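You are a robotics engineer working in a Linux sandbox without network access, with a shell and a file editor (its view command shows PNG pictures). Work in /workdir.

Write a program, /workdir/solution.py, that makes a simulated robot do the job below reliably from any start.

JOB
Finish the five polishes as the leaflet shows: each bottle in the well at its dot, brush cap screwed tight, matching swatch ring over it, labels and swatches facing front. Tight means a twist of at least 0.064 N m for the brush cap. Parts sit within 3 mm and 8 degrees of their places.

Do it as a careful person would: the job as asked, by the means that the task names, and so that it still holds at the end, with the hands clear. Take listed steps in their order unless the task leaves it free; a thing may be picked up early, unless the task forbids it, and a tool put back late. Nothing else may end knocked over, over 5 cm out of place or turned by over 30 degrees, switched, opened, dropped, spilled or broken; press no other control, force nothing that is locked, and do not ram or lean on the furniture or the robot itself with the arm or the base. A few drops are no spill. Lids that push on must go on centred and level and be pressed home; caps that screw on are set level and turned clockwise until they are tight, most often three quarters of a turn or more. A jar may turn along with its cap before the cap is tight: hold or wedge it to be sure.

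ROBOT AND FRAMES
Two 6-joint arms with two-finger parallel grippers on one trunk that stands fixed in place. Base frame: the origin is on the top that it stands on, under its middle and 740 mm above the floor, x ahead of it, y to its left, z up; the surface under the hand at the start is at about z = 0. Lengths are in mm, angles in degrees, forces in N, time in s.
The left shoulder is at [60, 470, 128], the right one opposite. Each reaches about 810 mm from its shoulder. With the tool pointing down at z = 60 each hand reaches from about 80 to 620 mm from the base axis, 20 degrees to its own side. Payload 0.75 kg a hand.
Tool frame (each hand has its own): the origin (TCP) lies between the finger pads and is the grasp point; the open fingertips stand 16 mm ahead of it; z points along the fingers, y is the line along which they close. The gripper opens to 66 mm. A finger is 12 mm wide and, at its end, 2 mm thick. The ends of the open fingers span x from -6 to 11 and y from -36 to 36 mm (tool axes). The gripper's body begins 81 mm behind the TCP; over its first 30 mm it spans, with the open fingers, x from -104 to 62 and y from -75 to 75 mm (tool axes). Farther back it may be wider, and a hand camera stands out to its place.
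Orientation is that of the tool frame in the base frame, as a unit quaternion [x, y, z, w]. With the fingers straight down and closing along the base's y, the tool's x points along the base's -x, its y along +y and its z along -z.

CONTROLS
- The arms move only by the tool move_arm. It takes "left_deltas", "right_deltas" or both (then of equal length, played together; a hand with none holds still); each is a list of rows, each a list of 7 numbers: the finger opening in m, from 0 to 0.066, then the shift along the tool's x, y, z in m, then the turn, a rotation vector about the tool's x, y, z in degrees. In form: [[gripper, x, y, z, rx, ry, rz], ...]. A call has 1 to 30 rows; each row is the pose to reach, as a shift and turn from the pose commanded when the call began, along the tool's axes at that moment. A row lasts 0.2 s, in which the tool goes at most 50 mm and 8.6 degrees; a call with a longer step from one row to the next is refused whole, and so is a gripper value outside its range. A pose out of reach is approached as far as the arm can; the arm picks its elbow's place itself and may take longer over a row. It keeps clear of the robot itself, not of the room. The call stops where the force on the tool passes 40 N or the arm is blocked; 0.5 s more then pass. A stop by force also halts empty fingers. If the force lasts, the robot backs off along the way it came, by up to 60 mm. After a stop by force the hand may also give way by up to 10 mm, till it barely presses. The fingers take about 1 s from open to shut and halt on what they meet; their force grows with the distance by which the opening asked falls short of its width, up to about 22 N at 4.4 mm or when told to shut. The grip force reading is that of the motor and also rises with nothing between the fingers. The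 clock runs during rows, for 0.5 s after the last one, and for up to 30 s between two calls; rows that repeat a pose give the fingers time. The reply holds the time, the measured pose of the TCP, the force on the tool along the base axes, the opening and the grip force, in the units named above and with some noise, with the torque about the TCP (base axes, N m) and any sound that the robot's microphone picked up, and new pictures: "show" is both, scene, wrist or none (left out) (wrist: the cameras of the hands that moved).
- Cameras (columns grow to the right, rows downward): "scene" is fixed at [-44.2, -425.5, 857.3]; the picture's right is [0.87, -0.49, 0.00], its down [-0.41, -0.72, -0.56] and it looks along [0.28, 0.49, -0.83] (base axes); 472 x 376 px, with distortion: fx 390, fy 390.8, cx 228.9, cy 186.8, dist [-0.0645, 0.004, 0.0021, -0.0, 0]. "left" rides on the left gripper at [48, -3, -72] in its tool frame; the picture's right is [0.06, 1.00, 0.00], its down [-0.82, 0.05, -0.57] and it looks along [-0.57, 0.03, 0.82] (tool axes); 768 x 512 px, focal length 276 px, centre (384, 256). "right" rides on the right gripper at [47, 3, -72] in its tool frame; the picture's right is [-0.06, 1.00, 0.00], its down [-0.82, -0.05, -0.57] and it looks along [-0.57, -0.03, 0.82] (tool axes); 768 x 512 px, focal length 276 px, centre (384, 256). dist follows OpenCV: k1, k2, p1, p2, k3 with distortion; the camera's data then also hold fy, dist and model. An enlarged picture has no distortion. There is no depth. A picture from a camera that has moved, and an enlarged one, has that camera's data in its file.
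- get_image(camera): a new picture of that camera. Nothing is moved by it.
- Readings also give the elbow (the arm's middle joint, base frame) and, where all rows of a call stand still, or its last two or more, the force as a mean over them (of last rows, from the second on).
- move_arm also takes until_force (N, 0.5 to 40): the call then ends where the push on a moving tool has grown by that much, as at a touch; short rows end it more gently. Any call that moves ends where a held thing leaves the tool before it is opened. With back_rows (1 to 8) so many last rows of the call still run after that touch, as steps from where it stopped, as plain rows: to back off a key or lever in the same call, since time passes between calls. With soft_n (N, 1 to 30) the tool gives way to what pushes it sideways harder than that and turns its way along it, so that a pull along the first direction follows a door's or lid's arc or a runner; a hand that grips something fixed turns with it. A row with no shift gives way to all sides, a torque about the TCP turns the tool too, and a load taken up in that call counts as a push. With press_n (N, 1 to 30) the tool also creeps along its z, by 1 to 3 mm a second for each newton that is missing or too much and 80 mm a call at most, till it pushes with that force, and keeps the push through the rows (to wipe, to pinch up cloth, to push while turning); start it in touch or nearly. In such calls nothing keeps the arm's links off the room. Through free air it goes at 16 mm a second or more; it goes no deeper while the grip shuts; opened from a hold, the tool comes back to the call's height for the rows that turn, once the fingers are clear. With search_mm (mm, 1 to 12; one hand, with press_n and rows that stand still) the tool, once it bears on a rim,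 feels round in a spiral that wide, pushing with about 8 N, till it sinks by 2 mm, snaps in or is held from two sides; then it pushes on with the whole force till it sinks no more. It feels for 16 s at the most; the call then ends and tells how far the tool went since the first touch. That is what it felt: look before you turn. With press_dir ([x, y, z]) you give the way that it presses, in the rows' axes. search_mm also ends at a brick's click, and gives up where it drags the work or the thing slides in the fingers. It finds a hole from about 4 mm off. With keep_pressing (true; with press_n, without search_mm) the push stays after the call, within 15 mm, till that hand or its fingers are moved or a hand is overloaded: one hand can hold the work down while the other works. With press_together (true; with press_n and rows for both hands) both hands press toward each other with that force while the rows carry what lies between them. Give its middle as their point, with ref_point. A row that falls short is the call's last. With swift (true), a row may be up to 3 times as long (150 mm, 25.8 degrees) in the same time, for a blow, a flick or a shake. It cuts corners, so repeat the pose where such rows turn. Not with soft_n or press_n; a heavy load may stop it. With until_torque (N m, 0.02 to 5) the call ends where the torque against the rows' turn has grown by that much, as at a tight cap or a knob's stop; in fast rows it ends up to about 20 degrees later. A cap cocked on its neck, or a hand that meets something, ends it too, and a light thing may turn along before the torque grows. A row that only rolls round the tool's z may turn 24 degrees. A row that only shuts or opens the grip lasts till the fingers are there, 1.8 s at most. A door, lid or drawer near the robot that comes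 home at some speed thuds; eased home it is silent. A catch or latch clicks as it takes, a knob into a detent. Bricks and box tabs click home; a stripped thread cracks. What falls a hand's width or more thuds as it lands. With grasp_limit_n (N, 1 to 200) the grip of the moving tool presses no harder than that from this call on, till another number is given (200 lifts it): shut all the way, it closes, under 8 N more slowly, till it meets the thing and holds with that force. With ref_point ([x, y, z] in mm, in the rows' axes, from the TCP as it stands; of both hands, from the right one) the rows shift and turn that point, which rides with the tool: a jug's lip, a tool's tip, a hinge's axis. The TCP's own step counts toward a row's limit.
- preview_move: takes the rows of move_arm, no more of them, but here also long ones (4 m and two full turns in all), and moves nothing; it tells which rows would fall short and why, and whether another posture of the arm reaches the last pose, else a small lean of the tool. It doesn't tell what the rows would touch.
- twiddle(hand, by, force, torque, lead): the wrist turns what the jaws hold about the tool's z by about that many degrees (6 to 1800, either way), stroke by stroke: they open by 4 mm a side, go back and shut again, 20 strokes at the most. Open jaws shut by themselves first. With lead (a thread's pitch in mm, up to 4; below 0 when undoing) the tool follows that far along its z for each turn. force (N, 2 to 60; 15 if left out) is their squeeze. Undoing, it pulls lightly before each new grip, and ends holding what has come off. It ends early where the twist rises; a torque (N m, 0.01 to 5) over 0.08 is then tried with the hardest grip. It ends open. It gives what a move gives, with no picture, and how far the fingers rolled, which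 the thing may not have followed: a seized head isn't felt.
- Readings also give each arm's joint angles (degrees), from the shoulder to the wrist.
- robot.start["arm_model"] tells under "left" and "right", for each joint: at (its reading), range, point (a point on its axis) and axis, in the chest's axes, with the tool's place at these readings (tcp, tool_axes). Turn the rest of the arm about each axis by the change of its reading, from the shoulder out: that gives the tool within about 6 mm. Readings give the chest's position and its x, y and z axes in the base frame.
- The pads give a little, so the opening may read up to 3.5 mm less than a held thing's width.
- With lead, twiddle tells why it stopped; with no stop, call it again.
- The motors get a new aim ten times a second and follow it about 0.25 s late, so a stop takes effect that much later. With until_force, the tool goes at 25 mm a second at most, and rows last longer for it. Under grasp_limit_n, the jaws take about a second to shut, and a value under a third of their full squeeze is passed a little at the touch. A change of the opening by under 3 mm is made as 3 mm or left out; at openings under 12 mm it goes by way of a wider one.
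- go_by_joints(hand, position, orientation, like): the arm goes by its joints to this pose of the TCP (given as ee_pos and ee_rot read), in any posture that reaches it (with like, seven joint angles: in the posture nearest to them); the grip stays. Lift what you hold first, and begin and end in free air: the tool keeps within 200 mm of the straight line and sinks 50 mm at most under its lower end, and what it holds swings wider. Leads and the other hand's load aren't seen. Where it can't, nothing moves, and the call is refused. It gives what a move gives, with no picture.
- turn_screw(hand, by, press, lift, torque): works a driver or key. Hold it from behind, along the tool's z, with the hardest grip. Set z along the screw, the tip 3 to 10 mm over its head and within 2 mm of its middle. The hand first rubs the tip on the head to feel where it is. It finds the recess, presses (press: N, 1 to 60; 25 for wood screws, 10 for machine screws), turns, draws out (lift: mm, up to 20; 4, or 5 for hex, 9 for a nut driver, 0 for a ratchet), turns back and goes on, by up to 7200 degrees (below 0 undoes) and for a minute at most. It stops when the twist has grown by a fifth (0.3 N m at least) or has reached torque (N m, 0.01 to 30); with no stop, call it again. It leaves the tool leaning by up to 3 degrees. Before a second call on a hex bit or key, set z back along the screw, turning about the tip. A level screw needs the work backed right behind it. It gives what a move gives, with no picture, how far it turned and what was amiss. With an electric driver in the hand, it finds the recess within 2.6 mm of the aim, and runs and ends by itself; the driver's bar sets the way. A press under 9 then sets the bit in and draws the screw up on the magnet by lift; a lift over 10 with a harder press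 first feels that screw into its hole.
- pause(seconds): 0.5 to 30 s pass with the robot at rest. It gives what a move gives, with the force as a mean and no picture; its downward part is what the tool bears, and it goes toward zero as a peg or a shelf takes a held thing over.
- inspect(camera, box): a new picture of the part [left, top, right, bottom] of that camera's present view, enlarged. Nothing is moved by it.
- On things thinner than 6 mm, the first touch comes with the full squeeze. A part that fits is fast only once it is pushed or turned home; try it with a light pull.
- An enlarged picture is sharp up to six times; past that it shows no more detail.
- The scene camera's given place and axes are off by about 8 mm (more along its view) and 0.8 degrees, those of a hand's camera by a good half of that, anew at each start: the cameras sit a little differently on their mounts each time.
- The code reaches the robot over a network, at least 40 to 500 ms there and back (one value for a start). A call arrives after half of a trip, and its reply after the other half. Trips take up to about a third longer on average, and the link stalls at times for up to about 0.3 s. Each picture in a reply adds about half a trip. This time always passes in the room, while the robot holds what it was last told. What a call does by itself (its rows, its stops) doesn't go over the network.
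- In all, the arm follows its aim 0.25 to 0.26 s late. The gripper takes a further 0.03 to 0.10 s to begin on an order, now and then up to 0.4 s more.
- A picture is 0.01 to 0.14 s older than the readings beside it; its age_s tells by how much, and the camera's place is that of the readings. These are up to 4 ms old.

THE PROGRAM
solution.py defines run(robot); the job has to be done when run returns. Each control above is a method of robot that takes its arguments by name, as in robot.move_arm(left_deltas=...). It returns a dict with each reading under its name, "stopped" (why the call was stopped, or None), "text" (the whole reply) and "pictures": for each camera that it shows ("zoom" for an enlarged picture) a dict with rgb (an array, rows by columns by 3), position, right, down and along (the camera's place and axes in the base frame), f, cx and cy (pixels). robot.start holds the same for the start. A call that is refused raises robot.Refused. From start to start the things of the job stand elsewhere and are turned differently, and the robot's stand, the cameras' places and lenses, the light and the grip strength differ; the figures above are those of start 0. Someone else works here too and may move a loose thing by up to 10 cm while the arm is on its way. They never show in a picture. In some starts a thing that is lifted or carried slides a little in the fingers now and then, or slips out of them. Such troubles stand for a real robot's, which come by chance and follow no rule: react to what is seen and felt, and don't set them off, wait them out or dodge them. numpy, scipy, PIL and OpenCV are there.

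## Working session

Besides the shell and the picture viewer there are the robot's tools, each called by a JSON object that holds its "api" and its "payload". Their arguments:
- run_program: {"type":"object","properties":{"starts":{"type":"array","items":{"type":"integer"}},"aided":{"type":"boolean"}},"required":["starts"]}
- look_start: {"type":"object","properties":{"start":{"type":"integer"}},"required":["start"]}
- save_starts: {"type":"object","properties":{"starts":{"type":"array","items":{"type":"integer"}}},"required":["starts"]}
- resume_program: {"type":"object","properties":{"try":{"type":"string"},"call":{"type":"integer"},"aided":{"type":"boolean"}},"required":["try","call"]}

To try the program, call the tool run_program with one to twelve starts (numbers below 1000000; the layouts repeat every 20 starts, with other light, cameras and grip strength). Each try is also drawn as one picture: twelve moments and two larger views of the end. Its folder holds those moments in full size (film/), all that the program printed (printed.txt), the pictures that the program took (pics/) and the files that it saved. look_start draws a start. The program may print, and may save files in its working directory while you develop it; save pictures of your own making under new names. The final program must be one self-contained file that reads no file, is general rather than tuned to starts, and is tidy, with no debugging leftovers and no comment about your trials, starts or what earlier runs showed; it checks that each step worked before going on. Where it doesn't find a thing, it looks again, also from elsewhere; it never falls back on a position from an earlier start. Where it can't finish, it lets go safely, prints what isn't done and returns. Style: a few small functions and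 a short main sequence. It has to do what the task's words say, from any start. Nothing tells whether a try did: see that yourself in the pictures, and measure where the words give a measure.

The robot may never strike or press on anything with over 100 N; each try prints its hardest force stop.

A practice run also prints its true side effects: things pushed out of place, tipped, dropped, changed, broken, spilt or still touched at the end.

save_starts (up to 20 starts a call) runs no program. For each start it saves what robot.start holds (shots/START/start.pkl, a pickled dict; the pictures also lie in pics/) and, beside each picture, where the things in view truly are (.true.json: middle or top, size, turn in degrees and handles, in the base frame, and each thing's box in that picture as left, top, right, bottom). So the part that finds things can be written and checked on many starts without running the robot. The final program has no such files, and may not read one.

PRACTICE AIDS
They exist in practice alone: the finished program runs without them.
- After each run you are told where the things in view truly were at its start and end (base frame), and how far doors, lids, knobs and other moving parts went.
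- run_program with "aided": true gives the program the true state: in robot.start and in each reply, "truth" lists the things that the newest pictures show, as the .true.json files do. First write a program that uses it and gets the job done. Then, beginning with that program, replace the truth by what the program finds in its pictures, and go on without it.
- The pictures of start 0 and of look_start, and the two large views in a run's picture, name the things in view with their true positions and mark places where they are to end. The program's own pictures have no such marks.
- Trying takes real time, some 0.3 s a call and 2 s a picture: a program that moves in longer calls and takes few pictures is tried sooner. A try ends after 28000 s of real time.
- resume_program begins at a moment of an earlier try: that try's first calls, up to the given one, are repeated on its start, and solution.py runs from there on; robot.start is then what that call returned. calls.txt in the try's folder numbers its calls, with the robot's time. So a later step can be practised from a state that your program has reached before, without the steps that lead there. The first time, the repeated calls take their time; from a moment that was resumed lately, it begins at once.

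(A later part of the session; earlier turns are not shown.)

View /workdir/view/m.png

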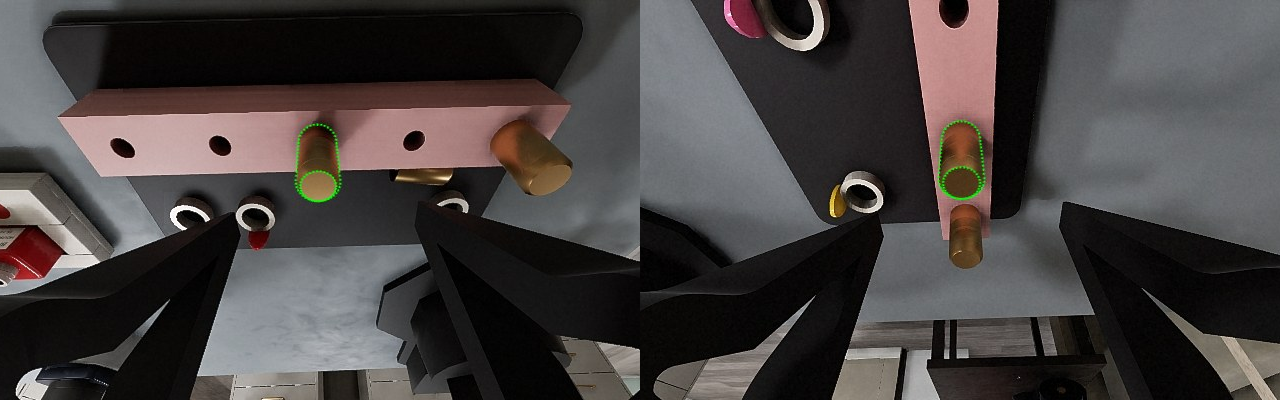

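```bash
cd /workdir && ls && wc -l src/* && cat build.sh && cat src/a_shapes.py
```

```text
__pycache__
a5.py
build.sh
exp
lags.pkl
m_arm.py
m_f0.py
m_f1.py
m_f2.py
m_rack.py
m_shape.py
m_shape2.py
m_shape3.py
mont.py
ofit.py
pics
plot.py
rackviews.pkl
runs
shots
solution.py
src
start0
t1.py
t2.py
t3.py
t4.py
t5.py
t6.py
t7.py
t8.py
t_off.py
tab.py
truth.py
view
  193 src/a_shapes.py
  223 src/b_vision.py
  225 src/c_arm.py
  170 src/d_bench.py
  181 src/e_job.py
   35 src/z_dbg.py
 1027 total
#!/bin/bash
cd /workdir
if [ "$1" = final ]; then cat src/[a-e]_*.py | grep -v '#DBG' > solution.py; else cat src/[a-e]_*.py src/z_dbg.py > solution.py; fi
python3 -m py_compile solution.py
"""Finishes five nail polishes: bottles into the rack, brush caps screwed on, swatch rings over them.

Poses are 4 x 4 matrices in the base frame; lengths are in mm and angles in degrees.
"""
import cv2
import numpy as np
from numpy.linalg import inv, norm
from scipy.optimize import least_squares
from scipy.spatial.transform import Rotation


# ---------------------------------------------------------------- geometry

def frame(at=(0, 0, 0), turn=(0, 0, 0)):
    pose = np.eye(4)
    pose[:3, :3] = cv2.Rodrigues(np.radians(np.array(turn, float)))[0]
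    pose[:3, 3] = at
    return pose


def spin(angle):
    return frame(turn=(0, 0, angle))


def raised(pose, height):
    return frame((0, 0, height)) @ pose


def put(pose, points):
    return np.asarray(points, float) @ pose[:3, :3].T + pose[:3, 3]


def turn_of(pose):
    return Rotation.from_matrix(pose[:3, :3]).as_rotvec(degrees=True)


def offset(a, b):
    """Shift and turn that lead from pose a to pose b, in a's axes."""
    step = inv(a) @ b
    return np.r_[step[:3, 3], turn_of(step)]


def yaw_of(pose):
    return np.degrees(np.arctan2(pose[1, 0] - pose[0, 1], pose[0, 0] + pose[1, 1]))


def tilt_of(pose):
    return np.degrees(np.arccos(np.clip(pose[2, 2], -1, 1)))


def grid(*axes):
    return np.stack(np.meshgrid(*axes, indexing="ij"), -1).reshape(-1, len(axes)).astype(float)


def span(reach, step):
    return np.arange(-(reach // step), reach // step + 1) * step


# ---------------------------------------------------------------- shapes
# Edges are rows of point and direction, in the thing's own frame. Its front is at -y.

def hoop(radius, z, count=24, at=(0, 0)):
    angle = np.arange(count) * 2 * np.pi / count
    x, y, zero = np.cos(angle), np.sin(angle), np.zeros(count)
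    return np.c_[at[0] + radius * x, at[1] + radius * y, np.add(z, zero), -y, x, zero]


def line(a, b, count):
    a, step = np.array(a, float), np.subtract(b, a)
    return np.c_[a + np.linspace(.1, .9, count)[:, None] * step, np.tile(step / norm(step), (count, 1))]


def oblong(x, y, z, count, at=(0, 0)):
    corners = np.array([[-x, -y, z], [x, -y, z], [x, y, z], [-x, y, z]]) + [*at, 0]
    return np.vstack([line(corners[i - 1], corners[i], count[i % 2]) for i in range(4)])


def rounded_square(half, z):
    corner = hoop(5, z, 12, (half - 5, half - 5))[:4, :3]
    return np.vstack([put(spin(angle), corner) for angle in (0, 90, 180, 270)])


def outline(corners, eye, count):
    """Edges spread evenly along the silhouette of a convex body."""
    rays = corners - eye
    ahead = rays.mean(0) / norm(rays.mean(0))
    across = np.cross(ahead, (.3, .5, .8))
    flat = rays @ np.c_[across, np.cross(ahead, across)] / (rays @ ahead)[:, None]
    hull = cv2.convexHull(flat.astype("f4") * 1000, returnPoints=False).ravel()
    hull = np.r_[hull, hull[0]]
    way = np.r_[0, np.cumsum(norm(np.diff(flat[hull], axis=0), axis=1))]
    index, share = np.divmod(np.interp((np.arange(count) + .5) * way[-1] / count, way, range(len(way))), 1)
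    index = index.astype(int)
    steps = np.diff(corners[hull], axis=0)[index]
    return np.c_[corners[hull][index] + steps * share[:, None], steps / norm(steps, axis=1)[:, None]]


def near_side(edges, eye):
    return edges[((eye - edges[:, :3])[:, :2] * edges[:, :2]).sum(1) > 0]


def lying(height, roll=0):
    return frame((0, 0, height), (90, 0, 0)) @ spin(roll)


class Bottle:
    name, width, height, neck = "bottle", 30, 36, 47
    body = np.vstack([rounded_square(*ring) for ring in ((12.7, 0), (15, 1.8), (15, 34.6), (13.7, 36))])
    solids = body, hoop(6.5, (neck, height) * 6, 12)[:, :3]
    corners = np.vstack(solids)
    painted = hoop(11, height, 12)[:, :3]
    middle, yaws = (0, 0, 26), np.arange(0, 90, 10)
    pad, tips, turns, leans = (3, 0, 6), 18, np.arange(0, 360, 90), (0, 10, 20)
    label = grid((-8, -4, 0, 4, 8), [-15.2], (17, 20, 23, 26, 29, 31))

    @staticmethod
    def edges(eye):
        return np.vstack([outline(Bottle.body, eye, 60), hoop(6.15, Bottle.neck), hoop(4.42, Bottle.neck),
                          near_side(hoop(6.15, Bottle.height), eye)])


class Cap:
    name, width, height, brush = "cap", 18, 34, 28
    body = np.vstack([hoop(*ring, 32)[:, :3] for ring in ((9, 0), (9, 31.6), (7.2, height))])
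    solids = body, hoop(2.5, (-brush, 0) * 4, 8)[:, :3]
    corners = np.vstack(solids)
    painted = grid((-3, 3), (-3, 3), (12, 22, 32))
    middle, yaws = (0, 0, 22), [0]
    pad, tips, turns, leans = (3, 0, 6), 9, np.arange(0, 360, 15), (15, 25, 35, 45, 55)

    @staticmethod
    def edges(eye):
        top = [hoop(7.2, Cap.height, 32)] if eye[2] > Cap.height + 10 else []
        return np.vstack([outline(Cap.body, eye, 56), *top])


class Ring:
    name, width, height = "ring", 27, 9
    swatch = np.vstack([hoop(size, 0)[:, [0, 2, 1]] * (7.8, 1, 12.5) + (0, y, 11.8)
                        for y, size in ((-12.8, 1), (-15.9, 1), (-17.2, .42))])
    solids = np.vstack([hoop(13.5, 0), hoop(13.5, height)])[:, :3], swatch
    corners = np.vstack(solids)
    painted = grid((-3, 0, 3), [-14.8], (13, 17, 20))
    middle, yaws = (0, -15, 14), np.arange(0, 360, 10)
    pad, tips, turns, leans = (4, 0, 12), 1.5, (75, 90, 105, 255, 270, 285), (0, 10, 20)

    @staticmethod
    def edges(eye):
        return np.vstack([hoop(13.5, Ring.height, 36), hoop(9.75, Ring.height, 36),
                          near_side(hoop(13.5, 0), eye), outline(Ring.swatch, eye, 28)])


class Rack:
    half, floor = np.array([150, 38.4, 21]), 8
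    colours = ("red", "yellow", "teal", "purple", "pink")
    dots, wells = grid(span(116, 58), [-24.6], [21]), grid(span(116, 58), [6.4], [floor])
    top = np.vstack([hoop(8.7, 21, 24, dot[:2]) for dot in dots] + [oblong(*half, (8, 30))]
                    + [oblong(15.85, 15.85, 21, (6, 6), well[:2]) for well in wells])

    @staticmethod
    def edges(eye):
        return Rack.top


class Fingers:
    """The gripper, in the tool frame."""
    tip, open = 16, 66

    @staticmethod
    def corners(gap):
        """One finger's outline: up its inner edge, across its tip and down its ridge."""
        return np.array([[-10.4, 2.3, -14], [-.83, 0, 16], [9.08, 0, 15.9], [9.08, 1.38, 15.9],
                         [13.16, 9.84, -4.1]]) + (0, gap / 2, 0)

    @staticmethod
    def edges(eye):
        pairs = [Fingers.corners(Fingers.open) * (1, side, 1) for side in (1, -1)]
        return np.vstack([line(c[i], c[i + 1], 14) for c in pairs for i in (0, 1, 3)])

    @staticmethod
    def bulk(gap):
        """Points on the outside of the fingers, the body and the cameras."""
        back = np.array([0, 6, 13, 20, 30, 45, 60])
        fingers = [np.c_[-.8 - .32 * back + x * (9.9 + .52 * back), side * (gap / 2 + y * (1.4 + .42 * back)), 16 - back]
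                   for x in (0, .5, 1) for y in (0, 1) for side in (1, -1)]
        return np.vstack(fingers + [grid((40, 62), (-10, 10), (-62, -85)), grid((-28, 28), span(75, 25), (-81, -111)),
                                    grid((-60, -85, -110), span(32, 32), (-109, -153)), hoop(40, -190, 8)[:, :3]])

    @staticmethod
    def shadow(gap):
        """Points round all that one finger hides from the hand's camera."""
        root = np.array([[-34, 8, -88], [-34, 90, -88], [17, 20, -24], [12, 90, -34]]) + (0, gap / 2, 0)
        return np.vstack([Fingers.corners(gap), root])
```

```bash
cd /workdir && cat src/b_vision.py
```

```text
# ---------------------------------------------------------------- vision

# Hue, its tolerance, and least saturation.
PAINTS = {"red": (358, 11, .55), "yellow": (49, 10, .5), "teal": (178, 20, .35), "purple": (274, 20, .35),
          "pink": (330, 16, .25), "gold": (33, 15, .42)}
STANDING = (3, 3, 3, .5, .5, 4)


class View:
    """A picture with the pose of its camera."""

    def __init__(self, picture, camera):
        self.rgb = picture["rgb"]
        self.image = cv2.GaussianBlur(self.rgb.astype("f4"), (0, 0), .7)
        self.camera, self.focal = camera, picture["f"]
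        self.centre = np.array([picture["cx"], picture["cy"]], float)
        self.hsv = cv2.cvtColor(self.image / 255, cv2.COLOR_RGB2HSV)
        self.clear = np.zeros(self.image.shape[:2], "f4")
        self.clear[3:-3, 3:-3] = 1
        dx, dy = (cv2.Sobel(self.image, -1, *order) / 8 for order in ((1, 0), (0, 1)))
        slopes = np.dstack([(dx * dx - dy * dy).sum(2), 2 * (dx * dy).sum(2)])
        self.grain = cv2.GaussianBlur(slopes / ((dx * dx + dy * dy).sum(2)[..., None] + 20), (0, 0), 1)

    def pixels(self, points):
        seen = (points - self.camera[:3, 3]) @ self.camera[:3, :3]
        return seen[..., :2] / np.maximum(seen[..., 2:], 1) * self.focal + self.centre

    def at_height(self, pixel, z):
        ray = self.camera[:3, :3] @ np.r_[(pixel - self.centre) / self.focal, 1]
        return self.camera[:3, 3] + ray * (z - self.camera[2, 3]) / min(ray[2], -1e-3)

    def scale(self, point):
        """Pixels per mm at that point."""
        return self.focal / max((point - self.camera[:3, 3]) @ self.camera[:3, 2], 1)

    def eye(self, pose):
        return put(inv(pose), self.camera[:3, 3])

    def hide(self, corners):
        hull = cv2.convexHull(np.clip(self.pixels(corners), -5000, 5000).astype("i4"))
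        cv2.fillConvexPoly(self.clear, hull, 0)
        cv2.polylines(self.clear, [hull], True, 0, 5)

    def paint(self, colour):
        hue, saturation, value = cv2.split(self.hsv)
        if colour == "white":
            return ((saturation < .3) & (value > .35)).astype("f4")
        aim, tolerance, least = PAINTS[colour]
        return ((abs((hue - aim + 180) % 360 - 180) < tolerance) & (saturation > least) & (value > .08)).astype("f4")

    def trace(self, pose, edges):
        """Where the edges fall in the picture, and their normals there."""
        spots = self.pixels(put(pose, edges[:, :3]))
        along = self.pixels(put(pose, edges[:, :3] + .1 * edges[:, 3:])) - spots
        return spots, along[:, ::-1] * (1, -1) / (norm(along, axis=1)[:, None] + 1e-9)


def sample(image, spots):
    spots = np.clip(spots, -9, 9999).astype("f4")
    found = cv2.remap(image, spots.reshape(-1, *spots.shape[-2:]), None, cv2.INTER_LINEAR)
    return found.reshape(spots.shape[:-1] + image.shape[2:])


def visible_edges(view, shape, pose, floor):
    edges = shape.edges(view.eye(pose))
    return edges[put(pose, edges[:, :3])[:, 2] > floor]


def match(view, shape, poses, shifts, paint=None, floor=-np.inf):
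    """Of all these poses, each shifted in all these ways, the one whose edges and colour suit the picture best."""
    best, best_pose = -1, poses[0]
    for pose in poses:
        edges = visible_edges(view, shape, pose, floor)
        x, y = view.trace(pose, edges)[1].T
        spots = view.pixels(put(pose, edges[:, :3]) + shifts[:, None])
        clear = sample(view.clear, spots)
        scores = ((sample(view.grain, spots) * np.c_[x * x - y * y, 2 * x * y]).sum(2) * clear).sum(1)
        scores /= np.maximum(clear.sum(1), .6 * len(edges))
        if paint is not None:
            scores += .3 * sample(paint, view.pixels(put(pose, shape.painted) + shifts[:, None])).mean(1)
        if scores.max() > best:
            best, best_pose = scores.max(), frame(shifts[scores.argmax()]) @ pose
    return best_pose


def nearest_edges(view, spots, normals, reach):
    """How far along each normal the picture has an edge, and whether it has one."""
    steps = span(reach + 1, .5)
    colours = sample(view.image, spots[:, None] + steps[:, None] * normals[:, None])
    slope = norm(colours[:, 2:] - colours[:, :-2], axis=2)
    before, here, after = slope[:, :-2], slope[:, 1:-1], slope[:, 2:]
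    peaks = np.where((here >= before) & (here > after) & (here > 4), np.sqrt(here), 0)
    pick = np.arange(len(spots)), (peaks * np.exp(-(steps[2:-2] / reach) ** 2)).argmax(1)
    fine = (after - before)[pick] / np.maximum(2 * (2 * here - before - after)[pick], 1e-6)
    return steps[2:-2][pick[1]] + .5 * np.clip(fine, -.5, .5), peaks[pick] > 0


def refine(view, shape, pose, slack, floor=-np.inf, reaches=(4, 3, 2, 2, 1.5)):
    """Fits the pose to the picture's edges, within the slack (shift and turn in the thing's own axes).

    Gives the pose and the share of its edges that the picture bears out.
    """
    first, stiffness = pose, 1 / np.square(slack)
    for reach in reaches:
        edges = visible_edges(view, shape, pose, floor)
        spots, normals = view.trace(pose, edges)
        clear = sample(view.clear, spots) > .5
        misses, found = nearest_edges(view, spots, normals, reach)
        into_camera = inv(view.camera) @ pose
        seen = put(into_camera, edges[:, :3])
        pull = np.c_[normals, -(normals * (spots - view.centre)).sum(1) / view.focal] * view.focal
        pull = pull / np.maximum(seen[:, 2:], 1) @ into_camera[:3, :3]
        slopes = np.c_[pull, np.radians(np.cross(edges[:, :3], pull))]
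        step, gone = np.zeros(6), offset(first, pose)
        for _ in range(4):
            weighted = slopes.T * (clear * found / (1 + (2 * (misses - slopes @ step) / reach) ** 2) ** 2)
            step = np.linalg.solve(weighted @ slopes + np.diag(stiffness), weighted @ misses - stiffness * gone)
        pose = pose @ frame(step[:3], step[3:])
    borne_out = clear & found & (abs(misses - slopes @ step) < .8)
    return pose, borne_out.sum() / max(clear.sum(), .6 * len(edges))


def patches(view, paint, z, apart):
    """The middles of the patches of a paint, as points at height z; the broadest come first."""
    depth = cv2.distanceTransform((paint * view.clear).astype("u1"), cv2.DIST_L2, 3)
    depth = cv2.GaussianBlur(depth, (0, 0), 1)
    points = []
    for _ in range(25):
        _, deepest, _, pixel = cv2.minMaxLoc(depth)
        point = view.at_height(pixel, z)
        if deepest < 1:
            break
        cv2.circle(depth, pixel, int(max(apart * view.scale(point), 1.5 * deepest + 3)), 0, -1)
        if deepest > view.scale(point) and norm((point - view.camera[:3, 3])[:2]) < 1.6 * (view.camera[2, 3] - z):
            points.append(point)
    return points


def painted_share(view, shape, pose, paint):
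    spots = view.pixels(put(pose, shape.painted))
    clear = sample(view.clear, spots)
    return (sample(paint, spots) * clear).sum() / max(clear.sum(), len(spots) / 2)


def face_swatch(view, pose, paint):
    """The ring's pose turned so that its swatch covers most of the paint."""
    def covered(angle):
        hull = cv2.convexHull(view.pixels(put(pose @ spin(angle), Ring.swatch)).astype("f4"))[:, 0]
        inside = hull.mean(0) + np.array([.5, .7, .85])[:, None, None] * (hull - hull.mean(0))
        return ((sample(paint, inside) - .4) * sample(view.clear, inside)).mean()

    angles = span(40, 2)
    scores = np.array([covered(angle) for angle in angles])
    return pose @ spin(angles[scores >= scores.max() - .03].mean())


def track(view, shape, colour, poses, reach, slack=STANDING, floor=-np.inf):
    """The part's pose within reach of one of these, and how well it fits (0 to 1)."""
    paint = view.paint(colour)
    step = max(2.5 / view.scale(poses[0][:3, 3]), reach / 14)
    pose = match(view, shape, poses, grid(span(reach, step), span(reach, step), [0]), paint, floor)
    pose, fit = refine(view, shape, pose, slack, floor)
    if shape is Ring:
        pose, fit = refine(view, shape, face_swatch(view, pose, paint), (*slack[:5], 1.5), floor, (2, 1.5))
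    DBG.fit(view, shape, pose, fit, floor)  #DBG
    return pose, fit * min(1, painted_share(view, shape, pose, paint) / .6)


def spot(view, shape, colour, stance):
    """All parts of that shape and colour that the view shows in this stance, as (pose, fit), the best first."""
    middle = put(stance, shape.middle)
    yaws = shape.yaws if tilt_of(stance) < 1 else np.arange(0, 360, 10)
    found = []
    for point in patches(view, view.paint(colour), middle[2], .8 * shape.width)[:10]:
        poses = [frame(point, (0, 0, yaw)) @ frame(-middle) @ stance for yaw in yaws]
        found.append(track(view, shape, colour, poses, 8 if shape is Ring else 18))
    return sorted(found, key=lambda hit: -hit[1])


def spot_rack(view):
    """The rack's pose from its row of dots, and how well it fits. The view's camera may be well off."""
    blobs = [patches(view, view.paint(colour), Rack.half[2], 10)[:6] for colour in Rack.colours]
    rows = []
    for i, j in [(i, j) for i in range(5) for j in range(i + 1, 5)]:
        for a, b in [(a, b) for a in blobs[i] for b in blobs[j] if 46 < norm(b - a) / (j - i) < 70]:
            expected = [a + (b - a) * (k - i) / (j - i) for k in range(5)]
            row = {k: p for k in range(5) for p in blobs[k] if norm(p - expected[k]) < 7}
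            if len(row) >= 3 and not any(str(row) == str(other) for other in rows):
                rows.append(row)
    fits = [fit_dots(view, row) for row in sorted(rows, key=len, reverse=True)[:4]]
    return max(fits, key=lambda hit: hit[1], default=(None, 0))


def fit_dots(view, row):
    dots, points = Rack.dots[list(row)], np.array(list(row.values()))
    x, y, _ = points[-1] - points[0]
    turned = spin(np.degrees(np.arctan2(y, x)))
    guess = frame((points - put(turned, dots)).mean(0)) @ turned
    slack = np.array([30, 30, 12, 3, 3, 10])
    step = least_squares(lambda s: np.r_[(view.pixels(put(guess @ frame(s[:3], s[3:]), dots))
                                          - view.pixels(points)).ravel(), s / slack], np.zeros(6)).x
    return refine(view, Rack, guess @ frame(step[:3], step[3:]), slack, reaches=(6, 5, 4, 3, 2, 2, 1.5))


def spot_fingers(views, mount):
    """The open fingers' pose in the frame that the mount is given in. They are what stays dark in all views."""
    brightest = np.max([view.rgb for view in views], axis=0)
    lens = {"f": views[0].focal, "cx": views[0].centre[0], "cy": views[0].centre[1]}
    dark = np.where(brightest.max(2, keepdims=True) < .55 * np.median(brightest[:200].max(2)), 0, [200] * 3)
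    shifts = grid(span(14, 1), span(12, 1), span(18, 1.5))
    pose = match(View({"rgb": dark, **lens}, mount), Fingers, [np.eye(4)], shifts)
    return refine(View({"rgb": brightest, **lens}, mount), Fingers, pose, (5, 5, 5, .3, .3, .3))[0]


def label_share(view, pose):
    """How white the bottle's front is where the label belongs; None if the view doesn't show that face."""
    eye = view.eye(pose) - Bottle.label.mean(0)
    spots = view.pixels(put(pose, Bottle.label))
    if -eye[1] < .2 * norm(eye) or sample(view.clear, spots).mean() < .8:
        return None
    return sample(view.paint("white"), spots).mean()
```

```bash
cd /workdir && cat src/c_arm.py
```

```text
# ---------------------------------------------------------------- arms

DOWN = frame(turn=(0, 180, 0))
TRAVEL_HEIGHT = 88


class Stuck(Exception):
    """A step that can't be done."""


def camera_of(picture):
    pose = frame(picture["position"])
    pose[:3, :3] = Rotation.from_matrix(np.c_[picture["right"], picture["down"], picture["along"]]).as_matrix()
    return pose


class Chain:
    """An arm's links. Joints: swing, upper arm from the vertical, elbow, forearm roll, wrist bend, tool roll."""
    low, high = np.array([-150, -60, 15, -150, 14, -168]), np.array([150, 79, 162, 150, 121, 168])

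    def __init__(self, start, side):
        model = start["arm_model"][side]
        shoulder, elbow, wrist = np.array(model["point"])[[1, 3, 5]]
        self.shoulder = shoulder + start["chest position"]
        self.upper, self.fore, self.hand = norm(np.diff([shoulder, elbow, wrist, model["tcp"]], axis=0), axis=1)

    def pose(self, q):
        return (frame(self.shoulder, (0, 0, q[0])) @ frame(turn=(0, q[1], 0)) @ frame((0, 0, self.upper), (0, q[2], 0))
                @ frame((0, 0, self.fore), (0, 0, q[3])) @ frame(turn=(0, q[4], 0))
                @ frame((0, 0, self.hand), (0, 0, q[5])))

    def joints(self, pose):
        x, y, z = put(pose, (0, 0, -self.hand)) - self.shoulder
        cosine = (x * x + y * y + z * z - self.upper ** 2 - self.fore ** 2) / (2 * self.upper * self.fore)
        bend = np.arccos(np.clip(cosine, -1, 1))
        lean = np.arctan2(np.hypot(x, y), z) - np.arctan2(self.fore * np.sin(bend), self.upper + self.fore * np.cos(bend))
        arm = np.degrees([np.arctan2(y, x), lean, bend])
        m = (spin(arm[0]) @ frame(turn=(0, arm[1] + arm[2], 0)))[:3, :3].T @ pose[:3, :3]
        return np.r_[arm, np.degrees([np.arctan2(m[1, 2], m[0, 2]), np.arccos(np.clip(m[2, 2], -1, 1)),
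                                      np.arctan2(m[2, 1], -m[2, 0])])]

    def play(self, q):
        """How far each joint sags below its aim, and the dead band that friction adds either way."""
        x, y, _ = self.pose(q)[:3, 3] - self.shoulder
        out = np.hypot(x, y) / 500
        return np.array([0, -.95 * out, -.9 * out, 0, .15, 0]), np.array([.08, .75 * out, .36, .18, .18, .1])


class Arm:
    """One arm with its camera. Its poses are true ones: the errors found by calibrate are taken out."""

    def __init__(self, robot, side):
        self.robot, self.side, self.sign = robot, side, 1 if side == "left" else -1
        self.chain = Chain(robot.start, side)
        self.errors, self.stand = np.zeros(6), np.eye(4)
        self.opening, self.load = Fingers.open, None
        self.read(robot.start)
        self.aim, self.trim = self.q + self.chain.play(self.q)[0], np.zeros(6)
        self.given_mount = self.mount = inv(self.chain.pose(self.q)) @ camera_of(robot.start["pictures"][side])

    def read(self, reply):
        pose = frame(reply[self.side + "_ee_pos"])
        pose[:3, :3] = Rotation.from_quat(reply[self.side + "_ee_rot"]).as_matrix()
        self.q, self.gap, self.reply = self.chain.joints(pose), reply[self.side + "_finger_gap"], reply

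    @property
    def pose(self):
        return self.posed(self.q)

    def posed(self, q):
        return self.stand @ self.chain.pose(q + self.errors)

    def joints(self, pose):
        return self.chain.joints(inv(self.stand) @ pose) - self.errors

    def leeway(self, pose):
        """Degrees left to the nearest joint limit; below 0 the pose is out of reach."""
        q = self.joints(pose)
        return min((q - Chain.low).min(), (Chain.high - q).min())

    def route(self, a, b, step=30):
        """Poses along the straight way from a to b, turning whichever way the wrist allows; None if neither does."""
        turn = b @ inv(a)
        yaw, shift = yaw_of(turn), b[:3, 3] - a[:3, 3]
        lean = turn_of(spin(-yaw) @ turn)
        for yaw in (yaw, yaw - np.copysign(360, yaw)):
            count = int(max(norm(shift) / step, np.hypot(yaw, norm(lean)) / 6.5)) + 1
            poses = [frame(a[:3, 3] + t * shift, (0, 0, t * yaw)) @ frame(turn=t * lean) @ frame(-a[:3, 3]) @ a
                     for t in np.arange(count + 1) / count]
            jumps = abs(np.diff([self.joints(pose) for pose in poses], axis=0)).max()
            if jumps < 30 and min(map(self.leeway, poses[1:])) > min(self.leeway(a), 0) - 6:
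                return poses[1:]
        return None

    def follow(self, poses, touching=False, **options):
        """Takes the tool through the poses, aiming past each by the joints' sag and friction. Tells of a stop."""
        for first in range(0, len(poses), 26):
            before, q, lag, aims = self.q, self.q, self.aim - self.q, []
            for pose in poses[first:first + 26]:
                goal = self.joints(pose)
                sag, band = self.chain.play(goal)
                share = np.clip(abs(goal - q) / .12, 0, 1)
                lag = lag + share * (sag + self.trim + band * np.sign(goal - q) - lag)
                q = goal
                aims.append(q + lag)
            aim = self.aim  #DBG
            self.send(aims, **options)
            DBG.move(self, before, aim, aims, q, touching)  #DBG
            if self.reply["stopped"]:
                self.aim = self.q
                return self.reply["stopped"]
            if not touching:
                self.trim += .35 * np.clip(q - self.q, -.5, .5) * (abs(q - before) > .12)
        return None

    def send(self, aims, **options):
        start, steps = self.chain.pose(self.aim), [np.zeros(6)]
        for self.aim in aims:
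            step = offset(start, self.chain.pose(self.aim))
            if norm(step[3:] - steps[-1][3:]) > 8.4 or norm(step[:3] - steps[-1][:3]) > 49:
                steps.append((step + steps[-1]) / 2)
            steps.append(step)
        rows = [[self.opening / 1000, *map(float, step[:3] / 1000), *map(float, step[3:])] for step in steps[1:]]
        self.read(self.robot.move_arm(**{self.side + "_deltas": rows}, **options))

    def within_reach(self, pose):
        """The pose, its tool leaning toward the shoulder by as much as the arm needs to get there."""
        x, y, _ = pose[:3, 3] - self.chain.shoulder
        for lean in range(60):
            leaning = frame(pose[:3, 3], lean * np.array([y, -x, 0]) / np.hypot(x, y)) @ frame(-pose[:3, 3]) @ pose
            if self.joints(leaning)[2] >= Chain.low[2]:
                return leaning
        return pose

    def aloft(self, pose, load=None):
        """The pose raised till hand and load pass over everything on the table."""
        points = np.vstack([Fingers.bulk(self.opening)] + ([] if load is None else [load]))
        return raised(pose, max(0, TRAVEL_HEIGHT - put(pose, points)[:, 2].min()))

    def upright(self, pose):
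        """The pose over the same spot with the tool pointing down and its roll at the middle of its range."""
        x, y, _ = pose[:3, 3] - self.chain.shoulder
        return self.within_reach(self.aloft(frame(pose[:3, 3], (0, 0, np.degrees(np.arctan2(y, x)))) @ DOWN, self.load))

    def travel(self, goal):
        """Up, across and down to the goal."""
        start, end = (self.within_reach(self.aloft(pose, self.load)) for pose in (self.pose, goal))
        for via in ([], [self.upright(start)], [self.upright(end)], [self.upright(start), self.upright(end)]):
            stops = [self.pose, start, *via, end, goal]
            legs = [self.route(a, b) for a, b in zip(stops, stops[1:]) if abs(offset(a, b)).max() > .01]
            if None not in legs:
                return self.follow(sum(legs, []))
        raise Stuck(f"the {self.side} arm finds no way to {goal[:3, 3].round()}")

    def shift(self, goal, step=30, **options):
        """Straight to the goal."""
        return self.follow(self.route(self.pose, goal, step) or [], **options)

    def settle(self, goal, within, point=(0, 0, 0)):
        """Moves till that point of the tool is this close to its place, sideways. Tells whether it got there."""
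        for attempt in range(7):
            miss = put(goal, point) - put(self.pose, point)
            if norm(miss[:2]) < within and abs(miss[2]) < 2.5 * within and norm(offset(goal, self.pose)[3:]) < 1:
                break
            self.shift(goal, 10)
        DBG.note('settle', attempt, miss, offset(goal, self.pose)[3:])  #DBG
        return attempt < 6

    def steer(self, point, target):
        """The turns of shoulder and wrist that take this point of the tool to the target, each as a change of joints."""
        def miss(turns):
            return np.r_[put(self.posed(self.q + (0, turns[0], 0, *turns[1:], 0)), point) - target, .2 * turns[1:]]

        turns = least_squares(miss, np.zeros(3)).x
        return np.array([0, turns[0], 0, 0, 0, 0]), np.array([0, 0, 0, *turns[1:], 0])

    def dip(self, point, target, beyond):
        """Lowers that point of the tool through the target. The wrist lines it up and the shoulder alone lets it
        down, since the big joints move in jerks."""
        for attempt in range(6):
            shoulder, wrist = self.steer(point, target)
            if norm((put(self.posed(self.q + shoulder), point) - target)[:2]) < .3:
                break
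            self.follow([self.posed(self.q + wrist)])
        DBG.note('lined up', attempt, put(self.posed(self.q + shoulder), point) - target, 'over', (put(self.pose, point) - target)[2])  #DBG
        shoulder = self.steer(point, target - (0, 0, beyond))[0]
        self.follow([self.posed(self.q + shoulder * share) for share in (.4, .7, 1)], touching=True)

    def grip(self, opening):
        self.opening = opening
        row = [opening / 1000, 0, 0, 0, 0, 0, 0]
        self.read(self.robot.move_arm(**{self.side + "_deltas": [row] * 2}))

    def look(self):
        picture = self.robot.get_image(camera=self.side)["pictures"][self.side]
        self.q = self.chain.joints(camera_of(picture) @ inv(self.given_mount))
        view = View(picture, self.pose @ self.mount)
        for side in (1, -1):
            view.hide(put(self.pose, Fingers.shadow(self.gap) * (1, side, 1)))
        DBG.view(self, view)  #DBG
        return view

    def calibrate(self, sightings):
        """Finds the camera's true mount and the joints' errors from (joints, view, rack's pose) sightings.

        Gives the rack's pose.
        """
        self.mount = inv(spot_fingers([view for _, view, _ in sightings], self.given_mount)) @ self.given_mount
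        seen = [(q, inv(view.camera) @ rack) for q, view, rack in sightings if rack is not None]
        rack = self.chain.pose(seen[0][0]) @ self.mount @ seen[0][1]
        rack = frame((*rack[:2, 3], 0), (0, 0, yaw_of(rack)))
        slack = np.r_[1, 1, 1, 3, 3, 3, 40, 40, 3, .5, .5, 10, .4, .4, .8, .2, .2, .2]

        def misfit(x):
            mount, place = self.mount @ frame(x[12:15], x[15:]), rack @ frame(x[6:9], x[9:12])
            misses = [offset(self.chain.pose(q + x[:6]) @ mount, place @ inv(in_view)) for q, in_view in seen]
            return np.r_[(np.array(misses) / (.5, .5, .5, .15, .15, .15)).ravel(), x / slack]

        x = least_squares(misfit, np.zeros(18), loss="soft_l1", f_scale=2).x
        self.errors, place = x[:6], rack @ frame(x[6:9], x[9:12])
        level = frame((*place[:2, 3], 0), (0, 0, yaw_of(place)))
        self.stand, self.mount = level @ inv(place), self.mount @ frame(x[12:15], x[15:])
        return level
```

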